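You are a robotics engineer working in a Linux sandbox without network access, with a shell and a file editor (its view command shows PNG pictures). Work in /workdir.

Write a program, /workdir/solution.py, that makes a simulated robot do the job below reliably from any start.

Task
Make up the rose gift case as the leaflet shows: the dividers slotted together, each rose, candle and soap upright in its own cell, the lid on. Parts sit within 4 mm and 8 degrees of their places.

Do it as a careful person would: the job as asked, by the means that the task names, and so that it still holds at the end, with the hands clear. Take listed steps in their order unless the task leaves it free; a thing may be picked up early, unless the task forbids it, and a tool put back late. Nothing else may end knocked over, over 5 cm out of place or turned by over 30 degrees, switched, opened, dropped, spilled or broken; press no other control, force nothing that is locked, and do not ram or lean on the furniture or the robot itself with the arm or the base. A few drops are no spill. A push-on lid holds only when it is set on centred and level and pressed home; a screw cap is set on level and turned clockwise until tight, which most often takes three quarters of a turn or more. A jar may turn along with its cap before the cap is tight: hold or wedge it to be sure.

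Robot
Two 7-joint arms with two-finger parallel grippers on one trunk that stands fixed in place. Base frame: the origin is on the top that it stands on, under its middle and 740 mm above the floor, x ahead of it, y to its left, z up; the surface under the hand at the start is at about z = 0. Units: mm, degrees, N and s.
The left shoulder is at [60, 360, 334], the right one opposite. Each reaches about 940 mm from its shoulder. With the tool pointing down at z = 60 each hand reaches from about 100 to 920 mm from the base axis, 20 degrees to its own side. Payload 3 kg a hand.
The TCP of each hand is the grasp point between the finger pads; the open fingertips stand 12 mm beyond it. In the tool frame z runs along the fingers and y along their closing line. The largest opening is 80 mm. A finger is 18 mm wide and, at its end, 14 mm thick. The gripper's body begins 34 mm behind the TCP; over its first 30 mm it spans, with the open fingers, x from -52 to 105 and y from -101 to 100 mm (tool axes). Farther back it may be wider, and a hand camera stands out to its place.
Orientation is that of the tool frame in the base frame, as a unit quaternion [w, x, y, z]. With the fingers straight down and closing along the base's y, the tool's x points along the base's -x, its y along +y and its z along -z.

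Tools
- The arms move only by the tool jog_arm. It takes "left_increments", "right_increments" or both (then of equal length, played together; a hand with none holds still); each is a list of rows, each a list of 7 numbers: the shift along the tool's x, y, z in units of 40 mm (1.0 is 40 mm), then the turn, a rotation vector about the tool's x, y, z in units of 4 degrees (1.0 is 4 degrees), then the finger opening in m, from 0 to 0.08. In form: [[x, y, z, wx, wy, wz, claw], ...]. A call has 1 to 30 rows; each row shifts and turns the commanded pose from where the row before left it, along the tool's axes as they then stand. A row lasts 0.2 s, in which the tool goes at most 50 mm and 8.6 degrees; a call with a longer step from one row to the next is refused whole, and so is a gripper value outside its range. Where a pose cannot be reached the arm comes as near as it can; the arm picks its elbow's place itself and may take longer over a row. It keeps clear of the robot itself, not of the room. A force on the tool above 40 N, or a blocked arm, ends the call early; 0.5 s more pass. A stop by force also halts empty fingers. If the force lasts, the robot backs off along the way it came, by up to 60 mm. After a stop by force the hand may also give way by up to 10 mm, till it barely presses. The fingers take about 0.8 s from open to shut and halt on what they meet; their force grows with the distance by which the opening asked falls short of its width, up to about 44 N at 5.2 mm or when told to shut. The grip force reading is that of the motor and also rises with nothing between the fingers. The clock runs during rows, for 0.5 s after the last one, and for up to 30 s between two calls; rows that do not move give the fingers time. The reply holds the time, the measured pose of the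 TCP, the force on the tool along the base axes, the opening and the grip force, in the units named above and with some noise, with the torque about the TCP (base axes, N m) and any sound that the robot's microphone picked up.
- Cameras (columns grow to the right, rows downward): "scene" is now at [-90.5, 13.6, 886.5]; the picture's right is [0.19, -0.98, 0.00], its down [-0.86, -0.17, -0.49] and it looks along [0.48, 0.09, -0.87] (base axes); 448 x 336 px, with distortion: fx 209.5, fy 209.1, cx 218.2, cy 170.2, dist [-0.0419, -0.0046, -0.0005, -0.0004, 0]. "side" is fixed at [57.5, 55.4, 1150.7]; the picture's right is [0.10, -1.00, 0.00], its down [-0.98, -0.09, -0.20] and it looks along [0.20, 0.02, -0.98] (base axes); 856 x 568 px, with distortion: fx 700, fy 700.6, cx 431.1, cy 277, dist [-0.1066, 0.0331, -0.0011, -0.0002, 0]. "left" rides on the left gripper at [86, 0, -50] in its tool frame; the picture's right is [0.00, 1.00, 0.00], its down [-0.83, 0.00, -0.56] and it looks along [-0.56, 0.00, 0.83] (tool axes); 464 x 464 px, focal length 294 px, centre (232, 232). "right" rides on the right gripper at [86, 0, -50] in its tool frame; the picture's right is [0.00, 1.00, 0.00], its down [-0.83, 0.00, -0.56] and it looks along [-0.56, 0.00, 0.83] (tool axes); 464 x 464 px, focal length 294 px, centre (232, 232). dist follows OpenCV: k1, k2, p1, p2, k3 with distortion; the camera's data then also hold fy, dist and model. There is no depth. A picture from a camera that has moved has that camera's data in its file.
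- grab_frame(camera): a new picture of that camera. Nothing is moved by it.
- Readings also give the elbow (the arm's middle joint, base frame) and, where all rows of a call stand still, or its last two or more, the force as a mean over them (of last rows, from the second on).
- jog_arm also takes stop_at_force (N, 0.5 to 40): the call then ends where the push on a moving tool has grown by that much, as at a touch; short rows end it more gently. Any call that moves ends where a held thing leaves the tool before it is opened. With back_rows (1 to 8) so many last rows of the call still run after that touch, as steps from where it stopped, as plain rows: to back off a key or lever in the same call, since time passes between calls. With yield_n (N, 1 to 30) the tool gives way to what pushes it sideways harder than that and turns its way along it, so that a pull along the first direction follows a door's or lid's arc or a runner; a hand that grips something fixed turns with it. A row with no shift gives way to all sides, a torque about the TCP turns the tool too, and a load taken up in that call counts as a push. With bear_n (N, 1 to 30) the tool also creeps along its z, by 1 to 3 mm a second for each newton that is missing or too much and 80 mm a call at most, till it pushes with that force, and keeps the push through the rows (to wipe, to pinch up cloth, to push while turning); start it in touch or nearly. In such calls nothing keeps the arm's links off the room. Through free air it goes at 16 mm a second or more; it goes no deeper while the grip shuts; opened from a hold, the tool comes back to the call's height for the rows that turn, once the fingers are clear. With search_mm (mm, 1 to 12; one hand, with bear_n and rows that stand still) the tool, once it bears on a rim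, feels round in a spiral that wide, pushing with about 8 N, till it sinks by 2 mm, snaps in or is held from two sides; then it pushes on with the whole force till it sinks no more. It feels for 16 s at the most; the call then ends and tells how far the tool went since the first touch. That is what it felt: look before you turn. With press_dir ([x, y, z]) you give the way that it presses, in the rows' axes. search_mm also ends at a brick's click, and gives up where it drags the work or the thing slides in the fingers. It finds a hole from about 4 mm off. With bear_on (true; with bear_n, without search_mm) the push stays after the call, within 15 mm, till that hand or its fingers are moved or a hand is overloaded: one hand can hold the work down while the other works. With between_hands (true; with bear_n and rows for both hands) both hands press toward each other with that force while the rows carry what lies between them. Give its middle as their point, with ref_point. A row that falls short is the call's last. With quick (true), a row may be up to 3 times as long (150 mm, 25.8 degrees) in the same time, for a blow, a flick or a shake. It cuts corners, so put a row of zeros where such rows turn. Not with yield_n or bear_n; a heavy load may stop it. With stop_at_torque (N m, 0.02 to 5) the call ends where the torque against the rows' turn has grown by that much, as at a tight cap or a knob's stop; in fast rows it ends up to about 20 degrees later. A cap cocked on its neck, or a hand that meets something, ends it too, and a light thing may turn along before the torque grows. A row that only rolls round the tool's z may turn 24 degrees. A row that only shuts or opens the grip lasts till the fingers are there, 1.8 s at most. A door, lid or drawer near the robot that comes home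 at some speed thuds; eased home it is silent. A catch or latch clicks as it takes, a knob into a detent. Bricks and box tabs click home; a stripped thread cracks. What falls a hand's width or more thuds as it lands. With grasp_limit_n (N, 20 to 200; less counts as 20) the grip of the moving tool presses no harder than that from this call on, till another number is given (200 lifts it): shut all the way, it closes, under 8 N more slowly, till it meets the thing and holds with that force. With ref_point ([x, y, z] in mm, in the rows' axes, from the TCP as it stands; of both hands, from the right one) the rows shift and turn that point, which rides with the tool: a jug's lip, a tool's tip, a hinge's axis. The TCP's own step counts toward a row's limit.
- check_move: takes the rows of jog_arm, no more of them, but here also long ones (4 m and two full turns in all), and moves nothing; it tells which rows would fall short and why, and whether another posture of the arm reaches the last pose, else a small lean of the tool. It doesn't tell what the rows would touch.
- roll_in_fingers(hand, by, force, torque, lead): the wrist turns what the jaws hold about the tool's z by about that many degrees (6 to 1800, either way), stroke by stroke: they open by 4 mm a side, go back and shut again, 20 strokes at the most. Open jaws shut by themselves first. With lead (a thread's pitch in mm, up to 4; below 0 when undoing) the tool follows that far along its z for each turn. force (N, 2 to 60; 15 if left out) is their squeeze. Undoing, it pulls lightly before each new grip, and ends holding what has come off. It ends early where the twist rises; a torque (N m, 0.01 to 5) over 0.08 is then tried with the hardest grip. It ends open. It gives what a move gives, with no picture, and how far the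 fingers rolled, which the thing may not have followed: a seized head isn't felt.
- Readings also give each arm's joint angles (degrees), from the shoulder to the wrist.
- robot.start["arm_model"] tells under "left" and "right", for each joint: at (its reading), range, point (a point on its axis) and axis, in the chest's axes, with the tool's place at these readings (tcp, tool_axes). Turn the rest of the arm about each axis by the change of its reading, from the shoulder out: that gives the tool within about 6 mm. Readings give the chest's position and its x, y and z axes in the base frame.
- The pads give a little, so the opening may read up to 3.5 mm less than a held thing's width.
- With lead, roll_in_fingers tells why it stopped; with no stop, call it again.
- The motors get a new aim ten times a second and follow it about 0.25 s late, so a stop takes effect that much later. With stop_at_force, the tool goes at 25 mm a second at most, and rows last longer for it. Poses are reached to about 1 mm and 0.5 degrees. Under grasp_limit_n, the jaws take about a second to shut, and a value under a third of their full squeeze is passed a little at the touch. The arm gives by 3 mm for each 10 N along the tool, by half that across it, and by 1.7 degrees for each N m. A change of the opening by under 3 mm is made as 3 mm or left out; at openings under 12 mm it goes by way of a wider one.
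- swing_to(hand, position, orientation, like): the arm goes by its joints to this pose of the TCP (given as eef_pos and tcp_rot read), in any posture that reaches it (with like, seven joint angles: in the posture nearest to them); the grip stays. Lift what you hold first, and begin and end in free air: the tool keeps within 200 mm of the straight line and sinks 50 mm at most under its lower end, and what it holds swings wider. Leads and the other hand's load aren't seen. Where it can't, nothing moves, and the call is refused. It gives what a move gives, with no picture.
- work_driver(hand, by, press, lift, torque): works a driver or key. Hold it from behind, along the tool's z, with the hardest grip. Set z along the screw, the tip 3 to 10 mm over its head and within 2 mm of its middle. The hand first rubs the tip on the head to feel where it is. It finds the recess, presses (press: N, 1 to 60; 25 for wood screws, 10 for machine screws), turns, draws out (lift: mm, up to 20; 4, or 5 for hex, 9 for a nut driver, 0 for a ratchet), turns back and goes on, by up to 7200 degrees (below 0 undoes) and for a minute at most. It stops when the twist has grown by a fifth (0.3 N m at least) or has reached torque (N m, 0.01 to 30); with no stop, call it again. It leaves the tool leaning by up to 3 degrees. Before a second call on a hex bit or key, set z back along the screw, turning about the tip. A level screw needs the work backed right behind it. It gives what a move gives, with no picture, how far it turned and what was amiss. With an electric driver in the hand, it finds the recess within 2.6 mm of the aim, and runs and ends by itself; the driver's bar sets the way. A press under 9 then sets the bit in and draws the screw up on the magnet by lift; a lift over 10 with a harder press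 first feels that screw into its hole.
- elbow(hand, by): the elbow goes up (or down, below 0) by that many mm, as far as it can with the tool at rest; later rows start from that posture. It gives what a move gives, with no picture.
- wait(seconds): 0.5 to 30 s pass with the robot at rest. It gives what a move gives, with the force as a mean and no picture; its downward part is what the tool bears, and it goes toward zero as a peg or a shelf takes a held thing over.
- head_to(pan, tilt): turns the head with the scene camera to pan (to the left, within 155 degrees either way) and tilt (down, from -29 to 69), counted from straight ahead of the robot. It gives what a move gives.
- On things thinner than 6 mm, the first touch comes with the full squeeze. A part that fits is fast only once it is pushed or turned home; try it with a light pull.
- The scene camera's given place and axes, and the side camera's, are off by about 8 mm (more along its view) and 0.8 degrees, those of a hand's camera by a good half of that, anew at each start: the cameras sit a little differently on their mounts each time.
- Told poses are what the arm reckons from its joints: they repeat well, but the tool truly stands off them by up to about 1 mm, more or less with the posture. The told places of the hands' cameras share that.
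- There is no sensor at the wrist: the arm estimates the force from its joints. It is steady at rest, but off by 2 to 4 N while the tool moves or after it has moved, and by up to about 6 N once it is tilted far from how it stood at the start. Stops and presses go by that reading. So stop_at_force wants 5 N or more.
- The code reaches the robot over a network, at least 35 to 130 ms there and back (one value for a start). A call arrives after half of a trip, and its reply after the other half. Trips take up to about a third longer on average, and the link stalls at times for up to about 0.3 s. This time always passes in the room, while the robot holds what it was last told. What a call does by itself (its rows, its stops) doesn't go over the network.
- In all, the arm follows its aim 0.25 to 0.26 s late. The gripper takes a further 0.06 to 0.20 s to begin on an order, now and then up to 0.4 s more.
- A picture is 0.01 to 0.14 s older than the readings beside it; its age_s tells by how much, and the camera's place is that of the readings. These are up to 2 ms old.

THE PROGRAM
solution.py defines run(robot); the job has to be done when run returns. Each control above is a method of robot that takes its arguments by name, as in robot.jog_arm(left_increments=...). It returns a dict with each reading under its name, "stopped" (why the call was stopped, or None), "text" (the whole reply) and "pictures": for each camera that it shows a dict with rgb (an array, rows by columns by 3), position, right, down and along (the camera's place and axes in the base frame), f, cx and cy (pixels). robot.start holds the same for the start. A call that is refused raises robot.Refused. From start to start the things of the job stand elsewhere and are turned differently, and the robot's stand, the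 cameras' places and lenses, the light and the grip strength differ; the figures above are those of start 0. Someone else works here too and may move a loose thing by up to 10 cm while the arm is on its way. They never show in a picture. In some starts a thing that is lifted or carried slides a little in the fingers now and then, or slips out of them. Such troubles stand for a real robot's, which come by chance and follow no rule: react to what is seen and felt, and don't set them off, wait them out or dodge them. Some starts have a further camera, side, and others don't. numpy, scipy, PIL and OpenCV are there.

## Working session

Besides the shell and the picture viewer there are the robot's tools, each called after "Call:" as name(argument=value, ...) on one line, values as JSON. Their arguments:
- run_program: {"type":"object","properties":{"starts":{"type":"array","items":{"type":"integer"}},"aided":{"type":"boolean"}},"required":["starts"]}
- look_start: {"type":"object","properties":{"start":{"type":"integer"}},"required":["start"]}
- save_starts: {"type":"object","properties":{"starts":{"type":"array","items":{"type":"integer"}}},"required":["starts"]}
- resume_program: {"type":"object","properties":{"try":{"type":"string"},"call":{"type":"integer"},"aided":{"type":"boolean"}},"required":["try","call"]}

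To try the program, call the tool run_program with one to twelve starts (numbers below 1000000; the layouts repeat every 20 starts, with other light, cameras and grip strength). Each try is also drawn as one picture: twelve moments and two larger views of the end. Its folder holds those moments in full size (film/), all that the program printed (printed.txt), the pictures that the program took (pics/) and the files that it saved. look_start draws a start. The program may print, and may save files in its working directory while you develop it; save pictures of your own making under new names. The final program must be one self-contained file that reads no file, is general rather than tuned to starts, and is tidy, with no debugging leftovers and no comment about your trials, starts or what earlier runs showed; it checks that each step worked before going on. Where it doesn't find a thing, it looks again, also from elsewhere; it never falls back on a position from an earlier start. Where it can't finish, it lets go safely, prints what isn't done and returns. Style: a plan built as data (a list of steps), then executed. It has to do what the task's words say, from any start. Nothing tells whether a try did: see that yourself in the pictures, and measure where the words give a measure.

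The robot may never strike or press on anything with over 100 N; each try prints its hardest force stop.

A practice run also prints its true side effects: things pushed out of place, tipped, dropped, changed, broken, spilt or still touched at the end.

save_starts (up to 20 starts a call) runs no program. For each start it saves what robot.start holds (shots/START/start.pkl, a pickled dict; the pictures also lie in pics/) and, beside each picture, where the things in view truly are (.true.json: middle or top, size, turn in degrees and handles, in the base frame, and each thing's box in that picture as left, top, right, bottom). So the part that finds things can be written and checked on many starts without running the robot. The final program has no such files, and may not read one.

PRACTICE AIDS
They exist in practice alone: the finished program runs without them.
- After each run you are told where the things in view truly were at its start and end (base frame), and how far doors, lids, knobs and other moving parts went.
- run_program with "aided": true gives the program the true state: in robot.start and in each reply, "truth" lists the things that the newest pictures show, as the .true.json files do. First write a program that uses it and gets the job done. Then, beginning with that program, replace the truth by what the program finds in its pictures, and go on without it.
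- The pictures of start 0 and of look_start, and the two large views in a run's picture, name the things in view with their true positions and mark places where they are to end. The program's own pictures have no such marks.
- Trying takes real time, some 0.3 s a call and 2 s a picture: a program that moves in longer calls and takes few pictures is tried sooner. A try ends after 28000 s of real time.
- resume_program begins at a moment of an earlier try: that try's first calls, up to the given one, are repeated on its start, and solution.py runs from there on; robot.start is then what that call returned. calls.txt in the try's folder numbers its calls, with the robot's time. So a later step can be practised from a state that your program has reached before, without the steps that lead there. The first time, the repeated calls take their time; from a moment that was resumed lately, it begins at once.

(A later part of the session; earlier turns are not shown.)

View /workdir/v/a.png

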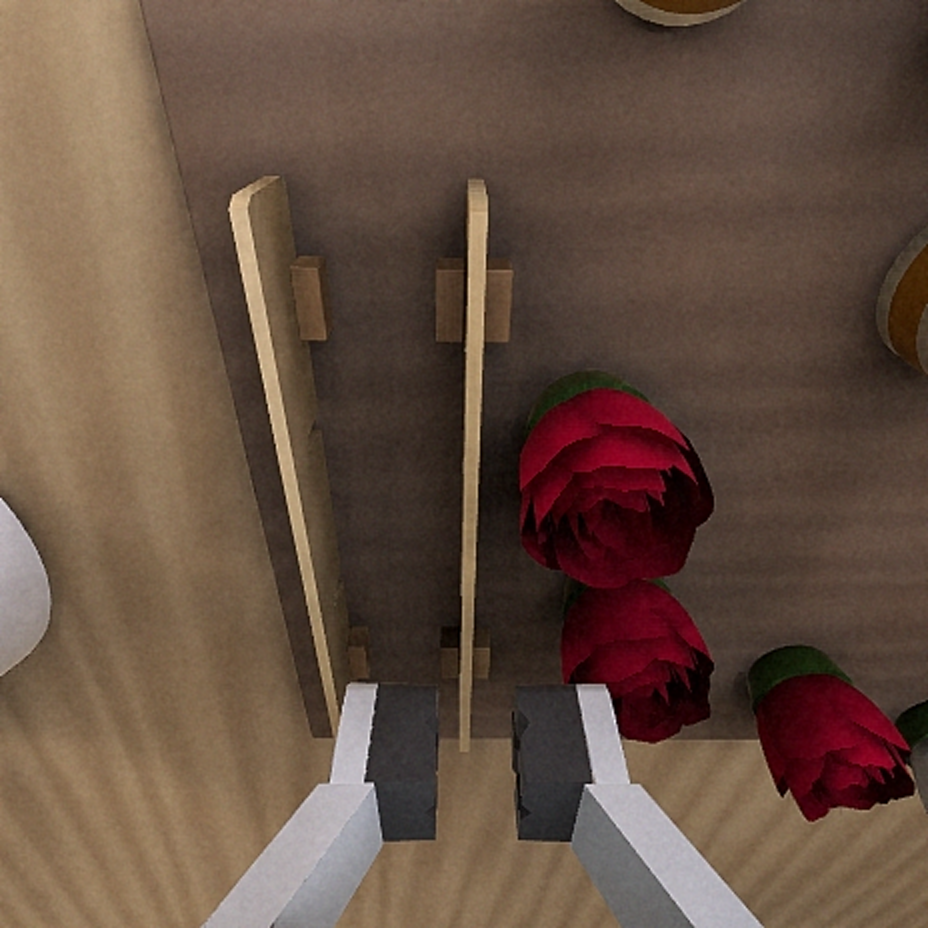

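```bash
cd /workdir && cat build.sh && wc -l src/*.py && cat src/f_job.py
```

```text
# sh build.sh [experiment.py] [RUN STATE]
cd /workdir; cat src/a_geom.py src/b_motion.py src/c_parts.py src/d_vision.py src/d2_fallen.py src/e_scene.py src/f_job.py > final.py; cat final.py src/z_dev.py $1 > solution.py
if [ -n "$2" ]; then python3 - $2 $3 <<'P'
import pickle,zlib,base64,sys
d=pickle.load(open(f'runs/{sys.argv[1]}/data.pkl','rb'))['states'][int(sys.argv[2])]
open('solution.py','a').write('\nRESUME=%r\n'%base64.b64encode(zlib.compress(pickle.dumps(d))).decode());print('call',d['call'])
P
fi
python3 -c "import ast;ast.parse(open('solution.py').read())"
   273 src/a_geom.py
   391 src/b_motion.py
    78 src/c_parts.py
    74 src/collect.py
   168 src/d2_fallen.py
   586 src/d_vision.py
   328 src/e_scene.py
   696 src/f_job.py
    27 src/probe.py
    76 src/z_dev.py
  2697 total


# ---------------------------------------------------------------- the plan

@dataclass(frozen=True)
class Step:
    """One part and its place in the case, in cells from the middle."""
    kind: str
    cell: tuple = (0, 0)

    def __str__(self):
        return self.kind if self.kind == 'lid' else f'{self.kind} at {self.cell}'

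    def frame(self, case):
        z = LID_SEAT if self.kind == 'lid' else CASE_FLOOR
        return case.frame @ pose([*CELL * self.cell, z], turn(2, 90 * (self.kind == 'short divider')))

    def tool(self, case, hold, spin):
        """Where a hand lets go of the part; its fingers stay over the dividers."""
        lift = max(ROUND_GRIP - hold[2, 3], 0) if self.kind in PROFILES else 0
        return self.frame(case) @ pose(lift * UP, turn(2, spin)) @ hold


LID_SEAT = 12.0
PLAN = [
    Step('long divider', (0, 0.5)), Step('long divider', (0, -0.5)),
    Step('short divider', (0.5, 0)), Step('short divider', (-0.5, 0)),
    Step('candle', (1, 0)), Step('candle', (-1, 0)),
    Step('soap', (0, 1)), Step('soap', (0, -1)),
    Step('white rose', (0, 0)),
    Step('red rose', (1, 1)), Step('red rose', (1, -1)), Step('red rose', (-1, 1)), Step('red rose', (-1, -1)),
    Step('lid'),
]
TRIES_A_STEP = 20


# ---------------------------------------------------------------- ways to hold the parts

@dataclass(frozen=True)
class Handling:
    opening: float  # of the fingers on their way to the part
    force: float  # of the grip
    widths: tuple  # between which the fingers stand when they hold it
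    slack: float = 0.0  # by how much it may be measured off its place


HANDLING = {**dict.fromkeys(DIVIDERS, Handling(12, 200, (0.8, 4.5), 3.2)),
            **dict.fromkeys(PROFILES, Handling(53, 20, (26, 46), 2.5)),
            'soap': Handling(56, 20, (26, 46), 2.5), 'lid': Handling(44, 200, (15, 25), 4.5),
            'fallen divider': Handling(20, 200, (0.8, 4.5)), 'flat divider': Handling(38, 20, (21, 28))}
ROUND_GRIP = CASE_TOP + 1.5 + FINGERTIP - CASE_FLOOR  # the height of the grip at which the fingers clear the dividers
APPROACH = 60.0  # how far over its place a part is carried, or the hand looks before it picks
CLEAR = 42.0  # how far over its place a part still touches nothing


def is_lying(thing):
    return thing.kind in PROFILES and tilt_of(thing.frame) > 35


def is_flat(thing):
    return thing.kind in DIVIDERS and abs(thing.frame[2, 1]) > 0.82


def handling_of(thing):
    if thing.fallen and thing.kind in DIVIDERS:
        return HANDLING['flat divider' if is_flat(thing) else 'fallen divider']
    return HANDLING[thing.kind]


def over(tool):
    """The way straight down to a pose."""
    return [shifted(tool, APPROACH * UP), tool]


def toward(tool):
    """The way along the fingers to a pose."""
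    return [shifted(tool, -APPROACH * unit(tool[:3, 2] - 0.5 * UP)), tool]


def fits_between_fingers(thing, hold):
    points = carry(inverse(hold), surface_points(thing.kind))
    return box_gaps(finger_boxes(handling_of(thing).opening), points).min() > 2


def divider_holds(thing):
    """Holds between a divider's slots and above its holders: best deep, near its middle, with an end in sight."""
    offsets = (18, 45, 60, 72) if thing.kind == 'long divider' else (12, 45, 55, 66)
    stands = [(8 * rank, offset, pitch) for (rank, offset), pitch in product(enumerate(offsets), (0, 12, -12, 24))]
    stands += [(32, -offset, pitch) for offset, pitch in product((offsets[0], offsets[-1] + 9), (24, 34, 45, 54))]
    below = np.vstack([surface_points('holder'), sheet_points((100, 7), 4, 7)])
    for (cost, offset, pitch), depth, flip in product(stands, (19, 14, 10), (0, 180)):
        height = DIVIDER_HEIGHT - depth + FINGERTIP * np.cos(np.radians(pitch))
        hold = pose(rot=turn(2, flip)) @ pose((-offset, 0, height), pointing_down(0, pitch))
        if box_gaps(finger_boxes(0), carry(inverse(hold), below)).min() > 1:
            yield 1.5 * depth - cost - 0.4 * abs(pitch), hold


def fallen_divider_holds(thing):
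    """Holds on a divider by its edges if it lies flat, else by its faces; the fingers may come askew to it."""
    roll = bearing((thing.frame[2, 2], -thing.frame[2, 1]))
    if is_flat(thing):
        side, near, depths = 90 * np.sign(roll), DIVIDER_THICKNESS / 2, (-2,)
    else:
        side, near, depths = 180 * round(roll / 180), DIVIDER_HEIGHT / 2, (16, 10)
    for offset, flip, share, depth in product(range(-72, 73, 12), (0, 180), (0, 0.5, 1), depths):
        askew = share * (roll - side)
        hold = (pose(middle_of(thing.kind), turn(0, side)) @ pose((near - depth / 2) * UP, turn(0, askew) @ turn(2, flip))
                @ pose((-offset, 0, FINGERTIP - depth / 2), pointing_down(0)))
        if fits_between_fingers(thing, hold):
            yield 1.5 * depth - 0.7 * abs(askew) - 0.15 * abs(offset - 58), hold


def upright_holds(thing):
    """Holds on a round part from its top; on the short soap with its bevel, deeper where there is room."""
    for roll, pitch, deeper in product(range(0, 360, 15), (0, 10, -10), (0, 5.5) if thing.kind == 'soap' else (0,)):
        height = ROUND_GRIP + 0.15 * abs(pitch) - deeper
        yield 8 * deeper - abs(pitch), pose(height * UP, pointing_down(roll, pitch))


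def lying_holds(thing):
    """Holds on a lying round part with the fingers level: best deep and leaning toward its top, else from above."""
    upward = thing.frame[2, :3]
    for pitch, flip, rise in product(range(-70, 75, 5), (0, 180), (0, 10, 17)):
        hold = pose(28 * UP + rise * upward, pointing_down(bearing(-upward) + flip, pitch))
        if (thing.frame @ hold)[2, 2] < -0.5:
            yield -0.5 * abs(pitch - 45) - 2 * rise, hold
    for score, hold in overhead_holds(thing):
        yield score - 80, hold


def overhead_holds(thing):
    """Holds from above on a round part however it lies: across its widest part, or by its ends if they are flat.

    They are best deep, and leaning if it is upside down."""
    tapered, axis = 'rose' in thing.kind, thing.frame[:3, 2]
    middle = carry(thing.frame, (ROSE_SHOULDER if tapered and abs(axis[2]) < 0.5 else WAIST) * UP)
    rises = (8, 14, np.clip(CASE_FLOOR + ROUND_GRIP - middle[2], 17, 23))
    for roll, pitch, rise in product(range(0, 360, 10), (0, 45, -45) if axis[2] < -0.5 else (0,), rises):
        hold = inverse(thing.frame) @ pose(middle + rise * UP, pointing_down(bearing(axis) + roll, pitch))
        endwise = abs(hold[2, 1])
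        if (endwise < 0.2 or endwise > 0.97 and not tapered) and fits_between_fingers(thing, hold):
            yield 0.3 * abs(pitch) - rise - 60 * endwise * (1 - endwise), hold


def lid_holds(thing):
    for roll in range(0, 360, 45):
        yield 0, pose((LID_TOP + 2.5 + FINGERTIP) * UP, pointing_down(roll))


def picks_of(thing):
    if thing.kind in DIVIDERS:
        holds = fallen_divider_holds if thing.fallen else divider_holds
    elif thing.kind == 'lid':
        holds = lid_holds
    elif thing.fallen or tilt_of(thing.frame) > 125:
        holds = overhead_holds
    else:
        holds = lying_holds if is_lying(thing) else upright_holds
    return [Option(score, toward(thing.frame @ hold), thing, hold) for score, hold in holds(thing)]


def drags_of(thing, clutter):
    """Ways for shut fingers to draw a divider along the ground, scored by the room on the way and at its end."""
    points = thing.points()
    walls = cKDTree(clutter.points[clutter.points[:, 2] > points[:, 2].min() + 4, :2])
    for along, way in product(range(-70, 71, 35), circle_points(1, 0, 12)):
        spot = thing.middle() + along * thing.frame[:3, 0] + 4 * way
        near = norm((points - spot)[:, :2]) < 22
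        gaps = np.array([walls.query((points + step * way)[:, :2])[0] for step in (10, 30, 55)])
        score = min(gaps[-1, near].min(), 30) + 4 * min(gaps.min(), 6) - 0.2 * abs(spot[0] + 55 * way[0] - 380)
        for roll in range(0, 360, 90):
            tool = pose((*spot[:2], points[near, 2].max() + FINGERTIP + 3), pointing_down(yaw_of(thing.frame) + roll))
            yield Option(score, over(tool) + [shifted(tool, 55 * way)])


def squared(hold, kind):
    """A hold as it is once the fingers have shut and drawn the part to their middle."""
    if kind in DIVIDERS:
        closing = hold[:3, 1]
        nearest = np.sign(closing) * (np.arange(3) == np.abs(closing).argmax())
        hold = pose(hold[:3, 3], Rotation.align_vectors([nearest], [closing])[0].as_matrix() @ hold[:3, :3])
    return hold @ pose((0, (middle_of(kind) - hold[:3, 3]) @ hold[:3, 1], 0))


def resting(kind, hold, tilt):
    """The pose over a spot of a held part that stands upright there, lies on its side (90) or is upside down (180)."""
    upward = -hold[:3, 2] if kind in PROFILES else (0, np.copysign(1, -hold[1, 2]))
    frame = about(middle_of(kind), pose(rot=turn(0, tilt) @ turn(2, 90 - bearing(upward))))
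    tips = carry(frame @ hold, FINGERTIP * UP)[2] - 5
    return shifted(frame, -min(carry(frame, surface_points(kind))[:, 2].min(), tips) * UP)


def offset_from(place, thing):
    """How far the worst point of a thing is from where it belongs."""
    kind = thing.kind
    points = (edge_marks(DIVIDERS[kind])[[0, -1], :3] if kind in DIVIDERS
              else corners(LID_SIDES, LID_TOP) if kind == 'lid' else [(0, 0, 30)])
    return cKDTree(carry(place, points)).query(carry(thing.frame, points))[0].max()


# ---------------------------------------------------------------- doing it

class Job:
    def __init__(self, robot):
        self.robot = robot
        self.arms = [Arm(robot, name) for name in ('right', 'left')]
        self.scene = Scene()
        self.arm = self.arms[0]  # the one that works; the other one rests
        self.held, self.hold = None, None  # the thing in its hand, and the tool's pose in that thing's frame
        self.done = set()  # the steps whose parts have been seen at their places
        self.doubted = set()  # the kinds of which something has been dropped or was not as it seemed
        self.failures = 0  # since the last step was done
        self.random = np.random.default_rng(0)

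    def jitter(self, size=None):
        """Noise for choices, growing with the failures, so that what fails is not repeated just as it was."""
        return self.random.normal(0, min(self.failures, 4), size)

    # ---- the two arms

    def other(self, arm):
        return self.arms[arm is self.arms[0]]

    def use(self, arm):
        """Makes one arm the working one, with the other out of its way."""
        if arm is not self.arm:
            self.rest(self.other(arm))
            self.arm = arm
        return arm

    def rest(self, arm):
        other, rot = self.other(arm), pointing_down(arm.side * 20)
        arm.neighbour = other.body()
        try:
            arm.reach_any([Option(0, [pose((x, arm.side * 470, 560), rot)]) for x in (400, 440)], self.scene.clutter())
        finally:
            other.neighbour = arm.body()

    def looker(self, point):
        """The arm that is best placed to look at a point."""
        return self.use(min(self.arms, key=lambda arm: abs(norm((point - arm.chain.shoulder)[:2]) - 470)
                            - 130 * (arm is self.arm) + 30 * self.jitter()))

    # ---- finding things

    def prepare(self):
        scene, surveys = self.scene, []
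        for arm in self.arms:
            arm.move(shifted(arm.aim, [min(0, 520 - arm.aim[0, 3]), 0, max(0, 330 - arm.aim[2, 3])]), speed=200)
            self.other(arm).neighbour = arm.body()
        for arm in self.arms[::-1]:
            surveys.append(scene.survey(self.use(arm)))
            scene.calibrate(arm, surveys[-1])
            scene.note_ground(surveys[-1])
        scene.note_room()
        scene.note_leaflet(sum(surveys, []))
        for views in surveys:
            scene.update(views)
        LOG(scene.room[:, 1], [(thing.kind, *thing.middle().round().tolist(), round(tilt_of(thing.frame))) for thing in scene.things])

    def is_missing(self, kind):
        return len(self.scene.all(kind)) < sum(step.kind == kind for step in PLAN)

    def search(self, kind):
        """Looks for a missing thing: where it last was, in the case, and all over the table; returns if it is found."""
        scene, looks = self.scene, []
        if kind in scene.last_seen:
            spot = scene.last_seen[kind] + 12 * self.jitter(3) * (1, 1, 0)
            looks += [lambda: scene.look_for_divider(self.looker(spot), kind, spot)] * (kind in DIVIDERS)
            looks += [lambda: scene.look_around(self.looker(spot), spot)]
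            looks += [lambda: scene.look_in_case(self.looker(scene.one('case').middle()), kind)] * (kind in PROFILES)
        for arm in (self.arm, self.other(self.arm)):
            looks += [lambda arm=arm: scene.update(scene.survey(self.use(arm), self.random.uniform(330, 420)))]
        for look in looks:
            self.tries(f'looking for a {kind}', look)
            if not self.is_missing(kind):
                return True
        return False

    def find(self, kind):
        """The loose things of a kind that are best taken next, where a new look shows them."""
        scene = self.scene

        def urgency(thing):
            return int(tilt_of(thing.frame) > 11) + is_lying(thing)

        if not scene.loose(kind):
            raise Trouble(f'no {kind} is to be seen')
        first = min(reversed(scene.loose(kind)), key=lambda thing: urgency(thing) + 0.3 * self.jitter())
        spot = first.middle() + (40 * (kind in DIVIDERS), 0, LID_TOP * (kind == 'lid'))
        seen = scene.look_around(self.looker(spot), spot, yaw_of(first.frame) if kind in DIVIDERS else None)
        things = sorted([thing for thing in seen if thing.kind == kind], key=urgency)
        LOG('found', [(thing.kind, *thing.middle().round().tolist(), round(tilt_of(thing.frame))) for thing in seen])
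        if not things:
            scene.forget(first)
            raise Trouble(f'the {kind} is not where it was')
        if kind in PROFILES and (tilt_of(things[0].frame) > 11 or kind in self.doubted):
            scene.look_closely(self.arm, things[0])
            LOG('closely', things[0].middle(), tilt_of(things[0].frame), things[0].frame[:3, 2])
< truncated lines 321-419 >
... spins]
            options = [Option(0, over(step.tool(case, hold, spin)), spin=spin) for spin in spins]
            return clutter.let_through(options, HANDLING[step.kind].opening, 0.5)

        return ways

    def spare_places(self, thing, tilts=(0,), away_from=NO_POINTS):
        """As `places`, but for a free spot and for each of some tilts in turn; see `resting`."""
        frames, rooms = self.scene.free_places(thing, away_from)
        spins = pose(rot=turn(2, np.arange(0, 360, 45 if thing.kind in PROFILES else 180)))
        clutter, noise = self.scene.clutter(thing), self.random.normal(0, 2.5, len(frames))
        nearness = -0.03 * norm(frames[:, :3, 3] - thing.middle())

        def ways(arm, hold):
            options = []
            for tilt in tilts:
                scores = nearness + (0.15 if tilt else 0.03) * rooms - tilt
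                tools = frames[:, None] @ (spins @ resting(thing.kind, hold, tilt) @ hold)
                wrists = (tools @ (0, 0, -WRIST_TO_TCP, 1))[..., :2] - arm.chain.shoulder[:2]
                costs = 0.04 * np.abs(norm(wrists) - 480) - (scores + noise)[:, None]
                options += [Option(scores[k], over(tools[k, spin]))
                            for k, spin in zip(*np.unravel_index(np.argsort(costs, None)[:160], costs.shape))]
            return clutter.let_through(options, handling_of(thing).opening + 8, 4)

        return ways

    def carry_to(self, places):
        arm, clutter = self.arm, self.scene.clutter()
        option = arm.reach_any(arm.rank_onward(arm.posture, places(arm, self.hold), clutter, count=6), clutter)
        self.check_grip()
        return option

    def release(self, wider=0.0):
        arm, thing, opening = self.arm, self.in_hand(), handling_of(self.held).opening + wider
        thing.fallen = thing.kind in DIVIDERS and tilt_of(thing.frame) > 30
        self.scene.things.append(thing)
        self.note_hold(None, None)
        arm.grip(opening)
        arm.move(toward(arm.aim)[0], speed=80)
        return thing

    def put_down(self, places):
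        """Sets the held thing down at a free spot."""
        arm, tool = self.arm, self.carry_to(places).way[1]
        LOG('put down at', tool[:3, 3], tilt_of(tool))
        SNAP(arm, 'put down')
        arm.move(shifted(tool, 16 * UP), speed=70)
        left = arm.feel(-46 * UP, 8, speed=12)
        LOG('left', left - 30)
        self.release(wider=8)

    def empty_hand(self):
        if self.held:
            self.put_down(self.spare_places(self.held, (0, *self.tilts_for(self.held))))

    def let_go(self):
        """Lowers the held thing where it is until it rests on something, and opens the hand."""
        if self.held:
            self.arm.feel(-self.arm.tool[2, 3] * UP, 8)
            self.release()

    # ---- clearing up what lies or has fallen

    @staticmethod
    def tilts_for(thing):
        """The ways other than upright that a thing may be put down without being the worse for it."""
        return [tilt for tilt in (90, 180) if tilt < tilt_of(thing.frame) + 55]

    def clear_up(self, things):
        """Brings one of some things a stage nearer to standing upright on a free spot."""
        first, tilts = things[0], self.tilts_for(things[0])
        if not (self.set_aside(things) or self.turn_over(first) or self.make_room(things)
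                or any(self.set_aside([first], [tilt]) for tilt in tilts) or self.make_room([first], tilts)
                or first.kind in DIVIDERS and first.fallen and self.drag(first)):
            if first.fallen:
                self.scene.forget(first)
            raise Trouble(f'neither hand can get at the {first.kind}')

    def set_aside(self, things, tilts=(0,), away_from=NO_POINTS):
        """Sets the first of some things that a hand can get at on a free spot; returns whether it did."""
        for thing in things:
            places = self.spare_places(thing, tilts, away_from)
            if self.take([thing], places):
                self.put_down(places)
                return True
        return False

    def make_room(self, things, tilts=(0,), depth=1):
        """Moves what is most in the way of the best pick on a clear table, or in its way; returns whether it did."""
        others = [thing for thing in self.scene.all('lid', *PROFILES)
                  if thing not in things and (things[0].fallen or not thing.step)]
        for _, pick in self.choose(things, self.spare_places(things[0], tilts), others)[:1]:
            tool, boxes = pick.way[1], np.vstack([HAND_BOXES, finger_boxes(handling_of(pick.thing).opening)])
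            gaps = {thing: box_gaps(boxes, carry(inverse(tool), thing.points())).min() for thing in others}
            near = sorted([thing for thing in others if gaps[thing] < 60], key=gaps.get)
            for thing in filter(is_lying, near[:2]):
                self.scene.look_closely(self.looker(thing.middle()), thing)
            return (self.set_aside(near, (0,), np.vstack([carry(tool, box_corners(boxes)), pick.thing.points()]))
                    or any(self.make_room([thing], depth=depth - 1) for thing in near[:2 * depth]))
        return False

    def drag(self, thing):
        """Presses on a divider that the fingers cannot get around and draws it into the open; returns if it did."""
        clutter = self.scene.clutter(thing)
        options = clutter.let_through([replace(option, score=option.score + 2 * self.jitter())
                                       for option in drags_of(thing, clutter)], 0, 1)
        for arm in (self.arm, self.other(self.arm)):
            for option in arm.rank(options, clutter, count=3):
                _, start, end = option.way
                self.use(arm).grip(0)
                if arm.reach(option.way, self.scene.clutter()):
                    self.scene.forget(thing)
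                    arm.move(shifted(start, 8 * UP), speed=60)
                    arm.feel(-25 * UP, 6, speed=10)
                    arm.jog(arm.rows([shifted(arm.aim, (end - start)[:3, 3])], speed=25), bear_n=7)
                    arm.aim = arm.tool
                    arm.move(over(arm.aim)[0])
                    return True
        return False

    def offers(self, arm, hold):
        """The ways to hold a divider out by one end so that the other hand can take the other end from its top."""
        taker, options, clutter = self.other(arm), [], self.scene.clutter()
        outward = hold[0, 3] * np.sign(hold[0, 0])
        grip = pose(rot=turn(2, 180 * (hold[0, 3] < 0))) @ pose((min(outward - 120, -58), 0, 22), pointing_down(0))
        for x, lean, yaw in product((380, 450), (45, 90), (0, 180)) if outward > 44 else ():
            tool = pose((x, 0, 300), turn(0, -taker.side * lean) @ pointing_down(yaw))
            for score, _ in taker.stances([tool @ pose(-APPROACH * UP), tool], clutter)[:1]:
                options.append(Option(score, [tool @ inverse(grip) @ hold], hold=grip))
        return best_first(option for option in options if option.way[0][2, 2] < 0.1)

    def turn_over(self, thing):
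        """Stands a divider that is flat or upside down on a free spot, by way of both hands; returns whether it did."""
        if not (thing.kind in DIVIDERS and tilt_of(thing.frame) > 50 and self.take([thing], self.offers)):
            return False
        giver, taker, grip = self.arm, self.other(self.arm), self.carry_to(self.offers).hold
        offered, upright = self.in_hand(), Thing(thing.kind, pose(thing.middle() * (1, 1, 0)))
        way, clutter = [offered.frame @ grip @ pose(-APPROACH * UP), offered.frame @ grip], self.scene.clutter()
        taker.neighbour = giver.body()
        taker.grip(HANDLING['fallen divider'].opening)
        try:
            taker.reach_any([Option(0, way)], Clutter(np.vstack([clutter.points, offered.points()]), clutter.room))
            taker.move(way[1], speed=25, stop_at_force=8)
            SNAP(taker, 'hand over')
            taker.grip(0, grasp_limit_n=handling_of(upright).force)
            if not self.grips(taker, upright):
                raise Trouble(f'the fingers did not shut on the {thing.kind}')
            self.note_hold(None, None)
            self.arm = taker
            self.note_hold(upright, grip)
        finally:
            idle = self.other(self.arm)
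            idle.grip(idle.width + 16)
            idle.move(idle.aim @ pose(-APPROACH * UP), speed=80)
            self.rest(idle)
        self.empty_hand()
        self.rest(taker)
        return True

    # ---- setting a part in the case

    def measure_hold(self):
        """Takes a picture of the held thing and notes how it sits in the fingers; returns the picture."""
        arm, kind = self.arm, self.held.kind
        view = arm.look()
        if kind not in DIVIDERS:
            return view
        for lift in (28, 28, 0):
            shift = near_end_shift(view, kind, self.in_hand().frame, 18)
            LOG('shift', shift)
            if shift is not None and (abs(shift) < 4 or abs(self.hold[0, 3]) < 30):
                self.note_hold(self.held, pose((-shift, 0, 0)) @ self.hold)
                return view
            if lift:
                arm.move(shifted(arm.aim, lift * UP))
                view = arm.look()
        if shift is None:
            return view
        raise Trouble(f'the {kind} does not sit well in the fingers')

    def hover_over(self, step):
        """Brings the held thing over its place and measures both anew; returns the tool's pose at that place."""
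        scene, arm = self.scene, self.arm
        for _ in range(3):
            spin = self.carry_to(self.places(step)).spin
            if scene.track_case([self.measure_hold()], [] if step.kind == 'lid' else self.in_hand().solids()):
                return step.tool(scene.one('case'), self.hold, spin)
            arm.move(shifted(arm.aim, 60 * UP))
            scene.find_case(arm)
        raise Trouble('the case does not stay in sight')

    def set_in(self, step):
        """Lowers the held thing onto its place and lets go of it. A divider that sticks is tried a bit to each side."""
        arm, tool = self.arm, self.hover_over(step)
        for nudge in (0, 1.5, -1.5) if step.kind in DIVIDERS else (0,):
            above = shifted(tool, CLEAR * UP + nudge * self.in_hand().frame[:3, 0])
            arm.move(above, speed=60)
            arm.settle(above)
            arm.feel(-(CLEAR + 4 * (step.kind == 'lid')) * UP, 8, speed=15)
            LOG('lowered', arm.force, arm.tool[:3, 3] - tool[:3, 3])
            self.check_grip()
            if arm.tool[2, 3] - tool[2, 3] < 11:
                self.release().step = step
                return
        raise Trouble(f'the {step.kind} does not go in')

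    def placed(self, step):
        return next((thing for thing in self.scene.things if thing.step == step), None)

    def check(self, step, leeway=0.0):
        """Measures a part that was set in the case; unless it is at its place, it has to come out again."""
        scene, thing = self.scene, self.placed(step)
        self.done.discard(step)
        spot = [*CELL * step.cell, LID_SEAT + LID_TOP if step.kind == 'lid' else CASE_TOP]
        arm = self.looker(thing.middle()) if self.failures else self.arm
        views = scene.inspect(arm, spot, *((145, 0) if step.kind in PROFILES else (220, 140)))
        place = step.frame(scene.one('case'))
        frame = scene.measure_placed(step.kind, place, views)
        if frame is None:
            scene.forget(thing)
            raise Trouble(f'the {step.kind} is not to be seen at its place')
        thing.frame = frame
        LOG('offset', offset_from(place, thing))
        if offset_from(place, thing) > HANDLING[step.kind].slack + leeway:
            thing.step, thing.fallen = None, True
            raise Trouble(f'the {step.kind} is off its place')
        self.done.add(step)

    # ---- the steps

    def attempt(self, step):
        """Works toward a step: does it, or clears away one thing that keeps it from being done."""
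        self.empty_hand()
        if self.scene.fallen():
            return self.clear_up(self.scene.fallen()[:1])
        if any(self.search(kind) for kind in {*self.scene.last_seen, 'lid', step.kind} if self.is_missing(kind)):
            for thing in self.scene.fallen():
                if thing.kind == step.kind in DIVIDERS and offset_from(step.frame(self.scene.one('case')), thing) < 7:
                    thing.step, thing.fallen = step, False  # it has dropped into its grooves
            return
        if not self.placed(step):
            for earlier in PLAN:
                if step.kind == 'lid' and earlier.kind in PROFILES and self.scene.one('lid'):
                    self.check(earlier, leeway=0.7)
            things = self.find(step.kind)
            if things[0].fallen or is_lying(things[0]) or not self.take(things, self.places(step)):
                return self.clear_up(things)
            self.set_in(step)
        self.check(step)
        self.failures = 0

    def recover(self, trouble):
        """Notes if the held thing is gone, and takes the hand up out of whatever went wrong."""
        arm = self.arm
        self.failures += 1
        if self.held and (isinstance(trouble, Lost) or not self.grips(arm, self.held)):
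            self.doubted.add(self.held.kind)
            self.scene.forget(self.in_hand())
            self.note_hold(None, None)
        if arm.tool[2, 3] < 130:
            arm.move(shifted(arm.aim, min(130 - arm.tool[2, 3], 70) * UP), speed=60)

    def tries(self, what, action, *arguments):
        """Does something and returns whether it went through; if not, says why and backs out of it."""
        try:
            action(*arguments)
            return True
        except (Trouble, ValueError, IndexError, self.robot.Refused) as trouble:
            print(f'{what}: {trouble}')
            LOG('TROUBLE', trouble, '' if isinstance(trouble, Trouble) else traceback.format_exc())
            with suppress(Trouble, self.robot.Refused):
                self.recover(trouble)
            return False

    def to_do(self):
        return [step for step in PLAN if step not in self.done]

    def work(self):
        if not any(self.tries('first look', self.prepare) for _ in range(3)):
            return
        tries = dict.fromkeys(PLAN, 0)
        while self.to_do() and tries[self.to_do()[0]] < TRIES_A_STEP:
            step = self.to_do()[0]
            tries[step] += 1
            LOG('=====', step)
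            self.tries(step, self.attempt, step)

    def finish(self):
        """Leaves the hands empty and clear of the work."""
        if not self.tries('putting down', self.empty_hand):
            self.tries('letting go', self.let_go)
        self.tries('going to rest', self.rest, self.arm)


def run(robot):
    job = Job(robot)
    job.work()
    job.finish()
    print('Not done: ' + ', '.join(map(str, job.to_do())) if job.to_do() else 'The gift case is made up.')
```

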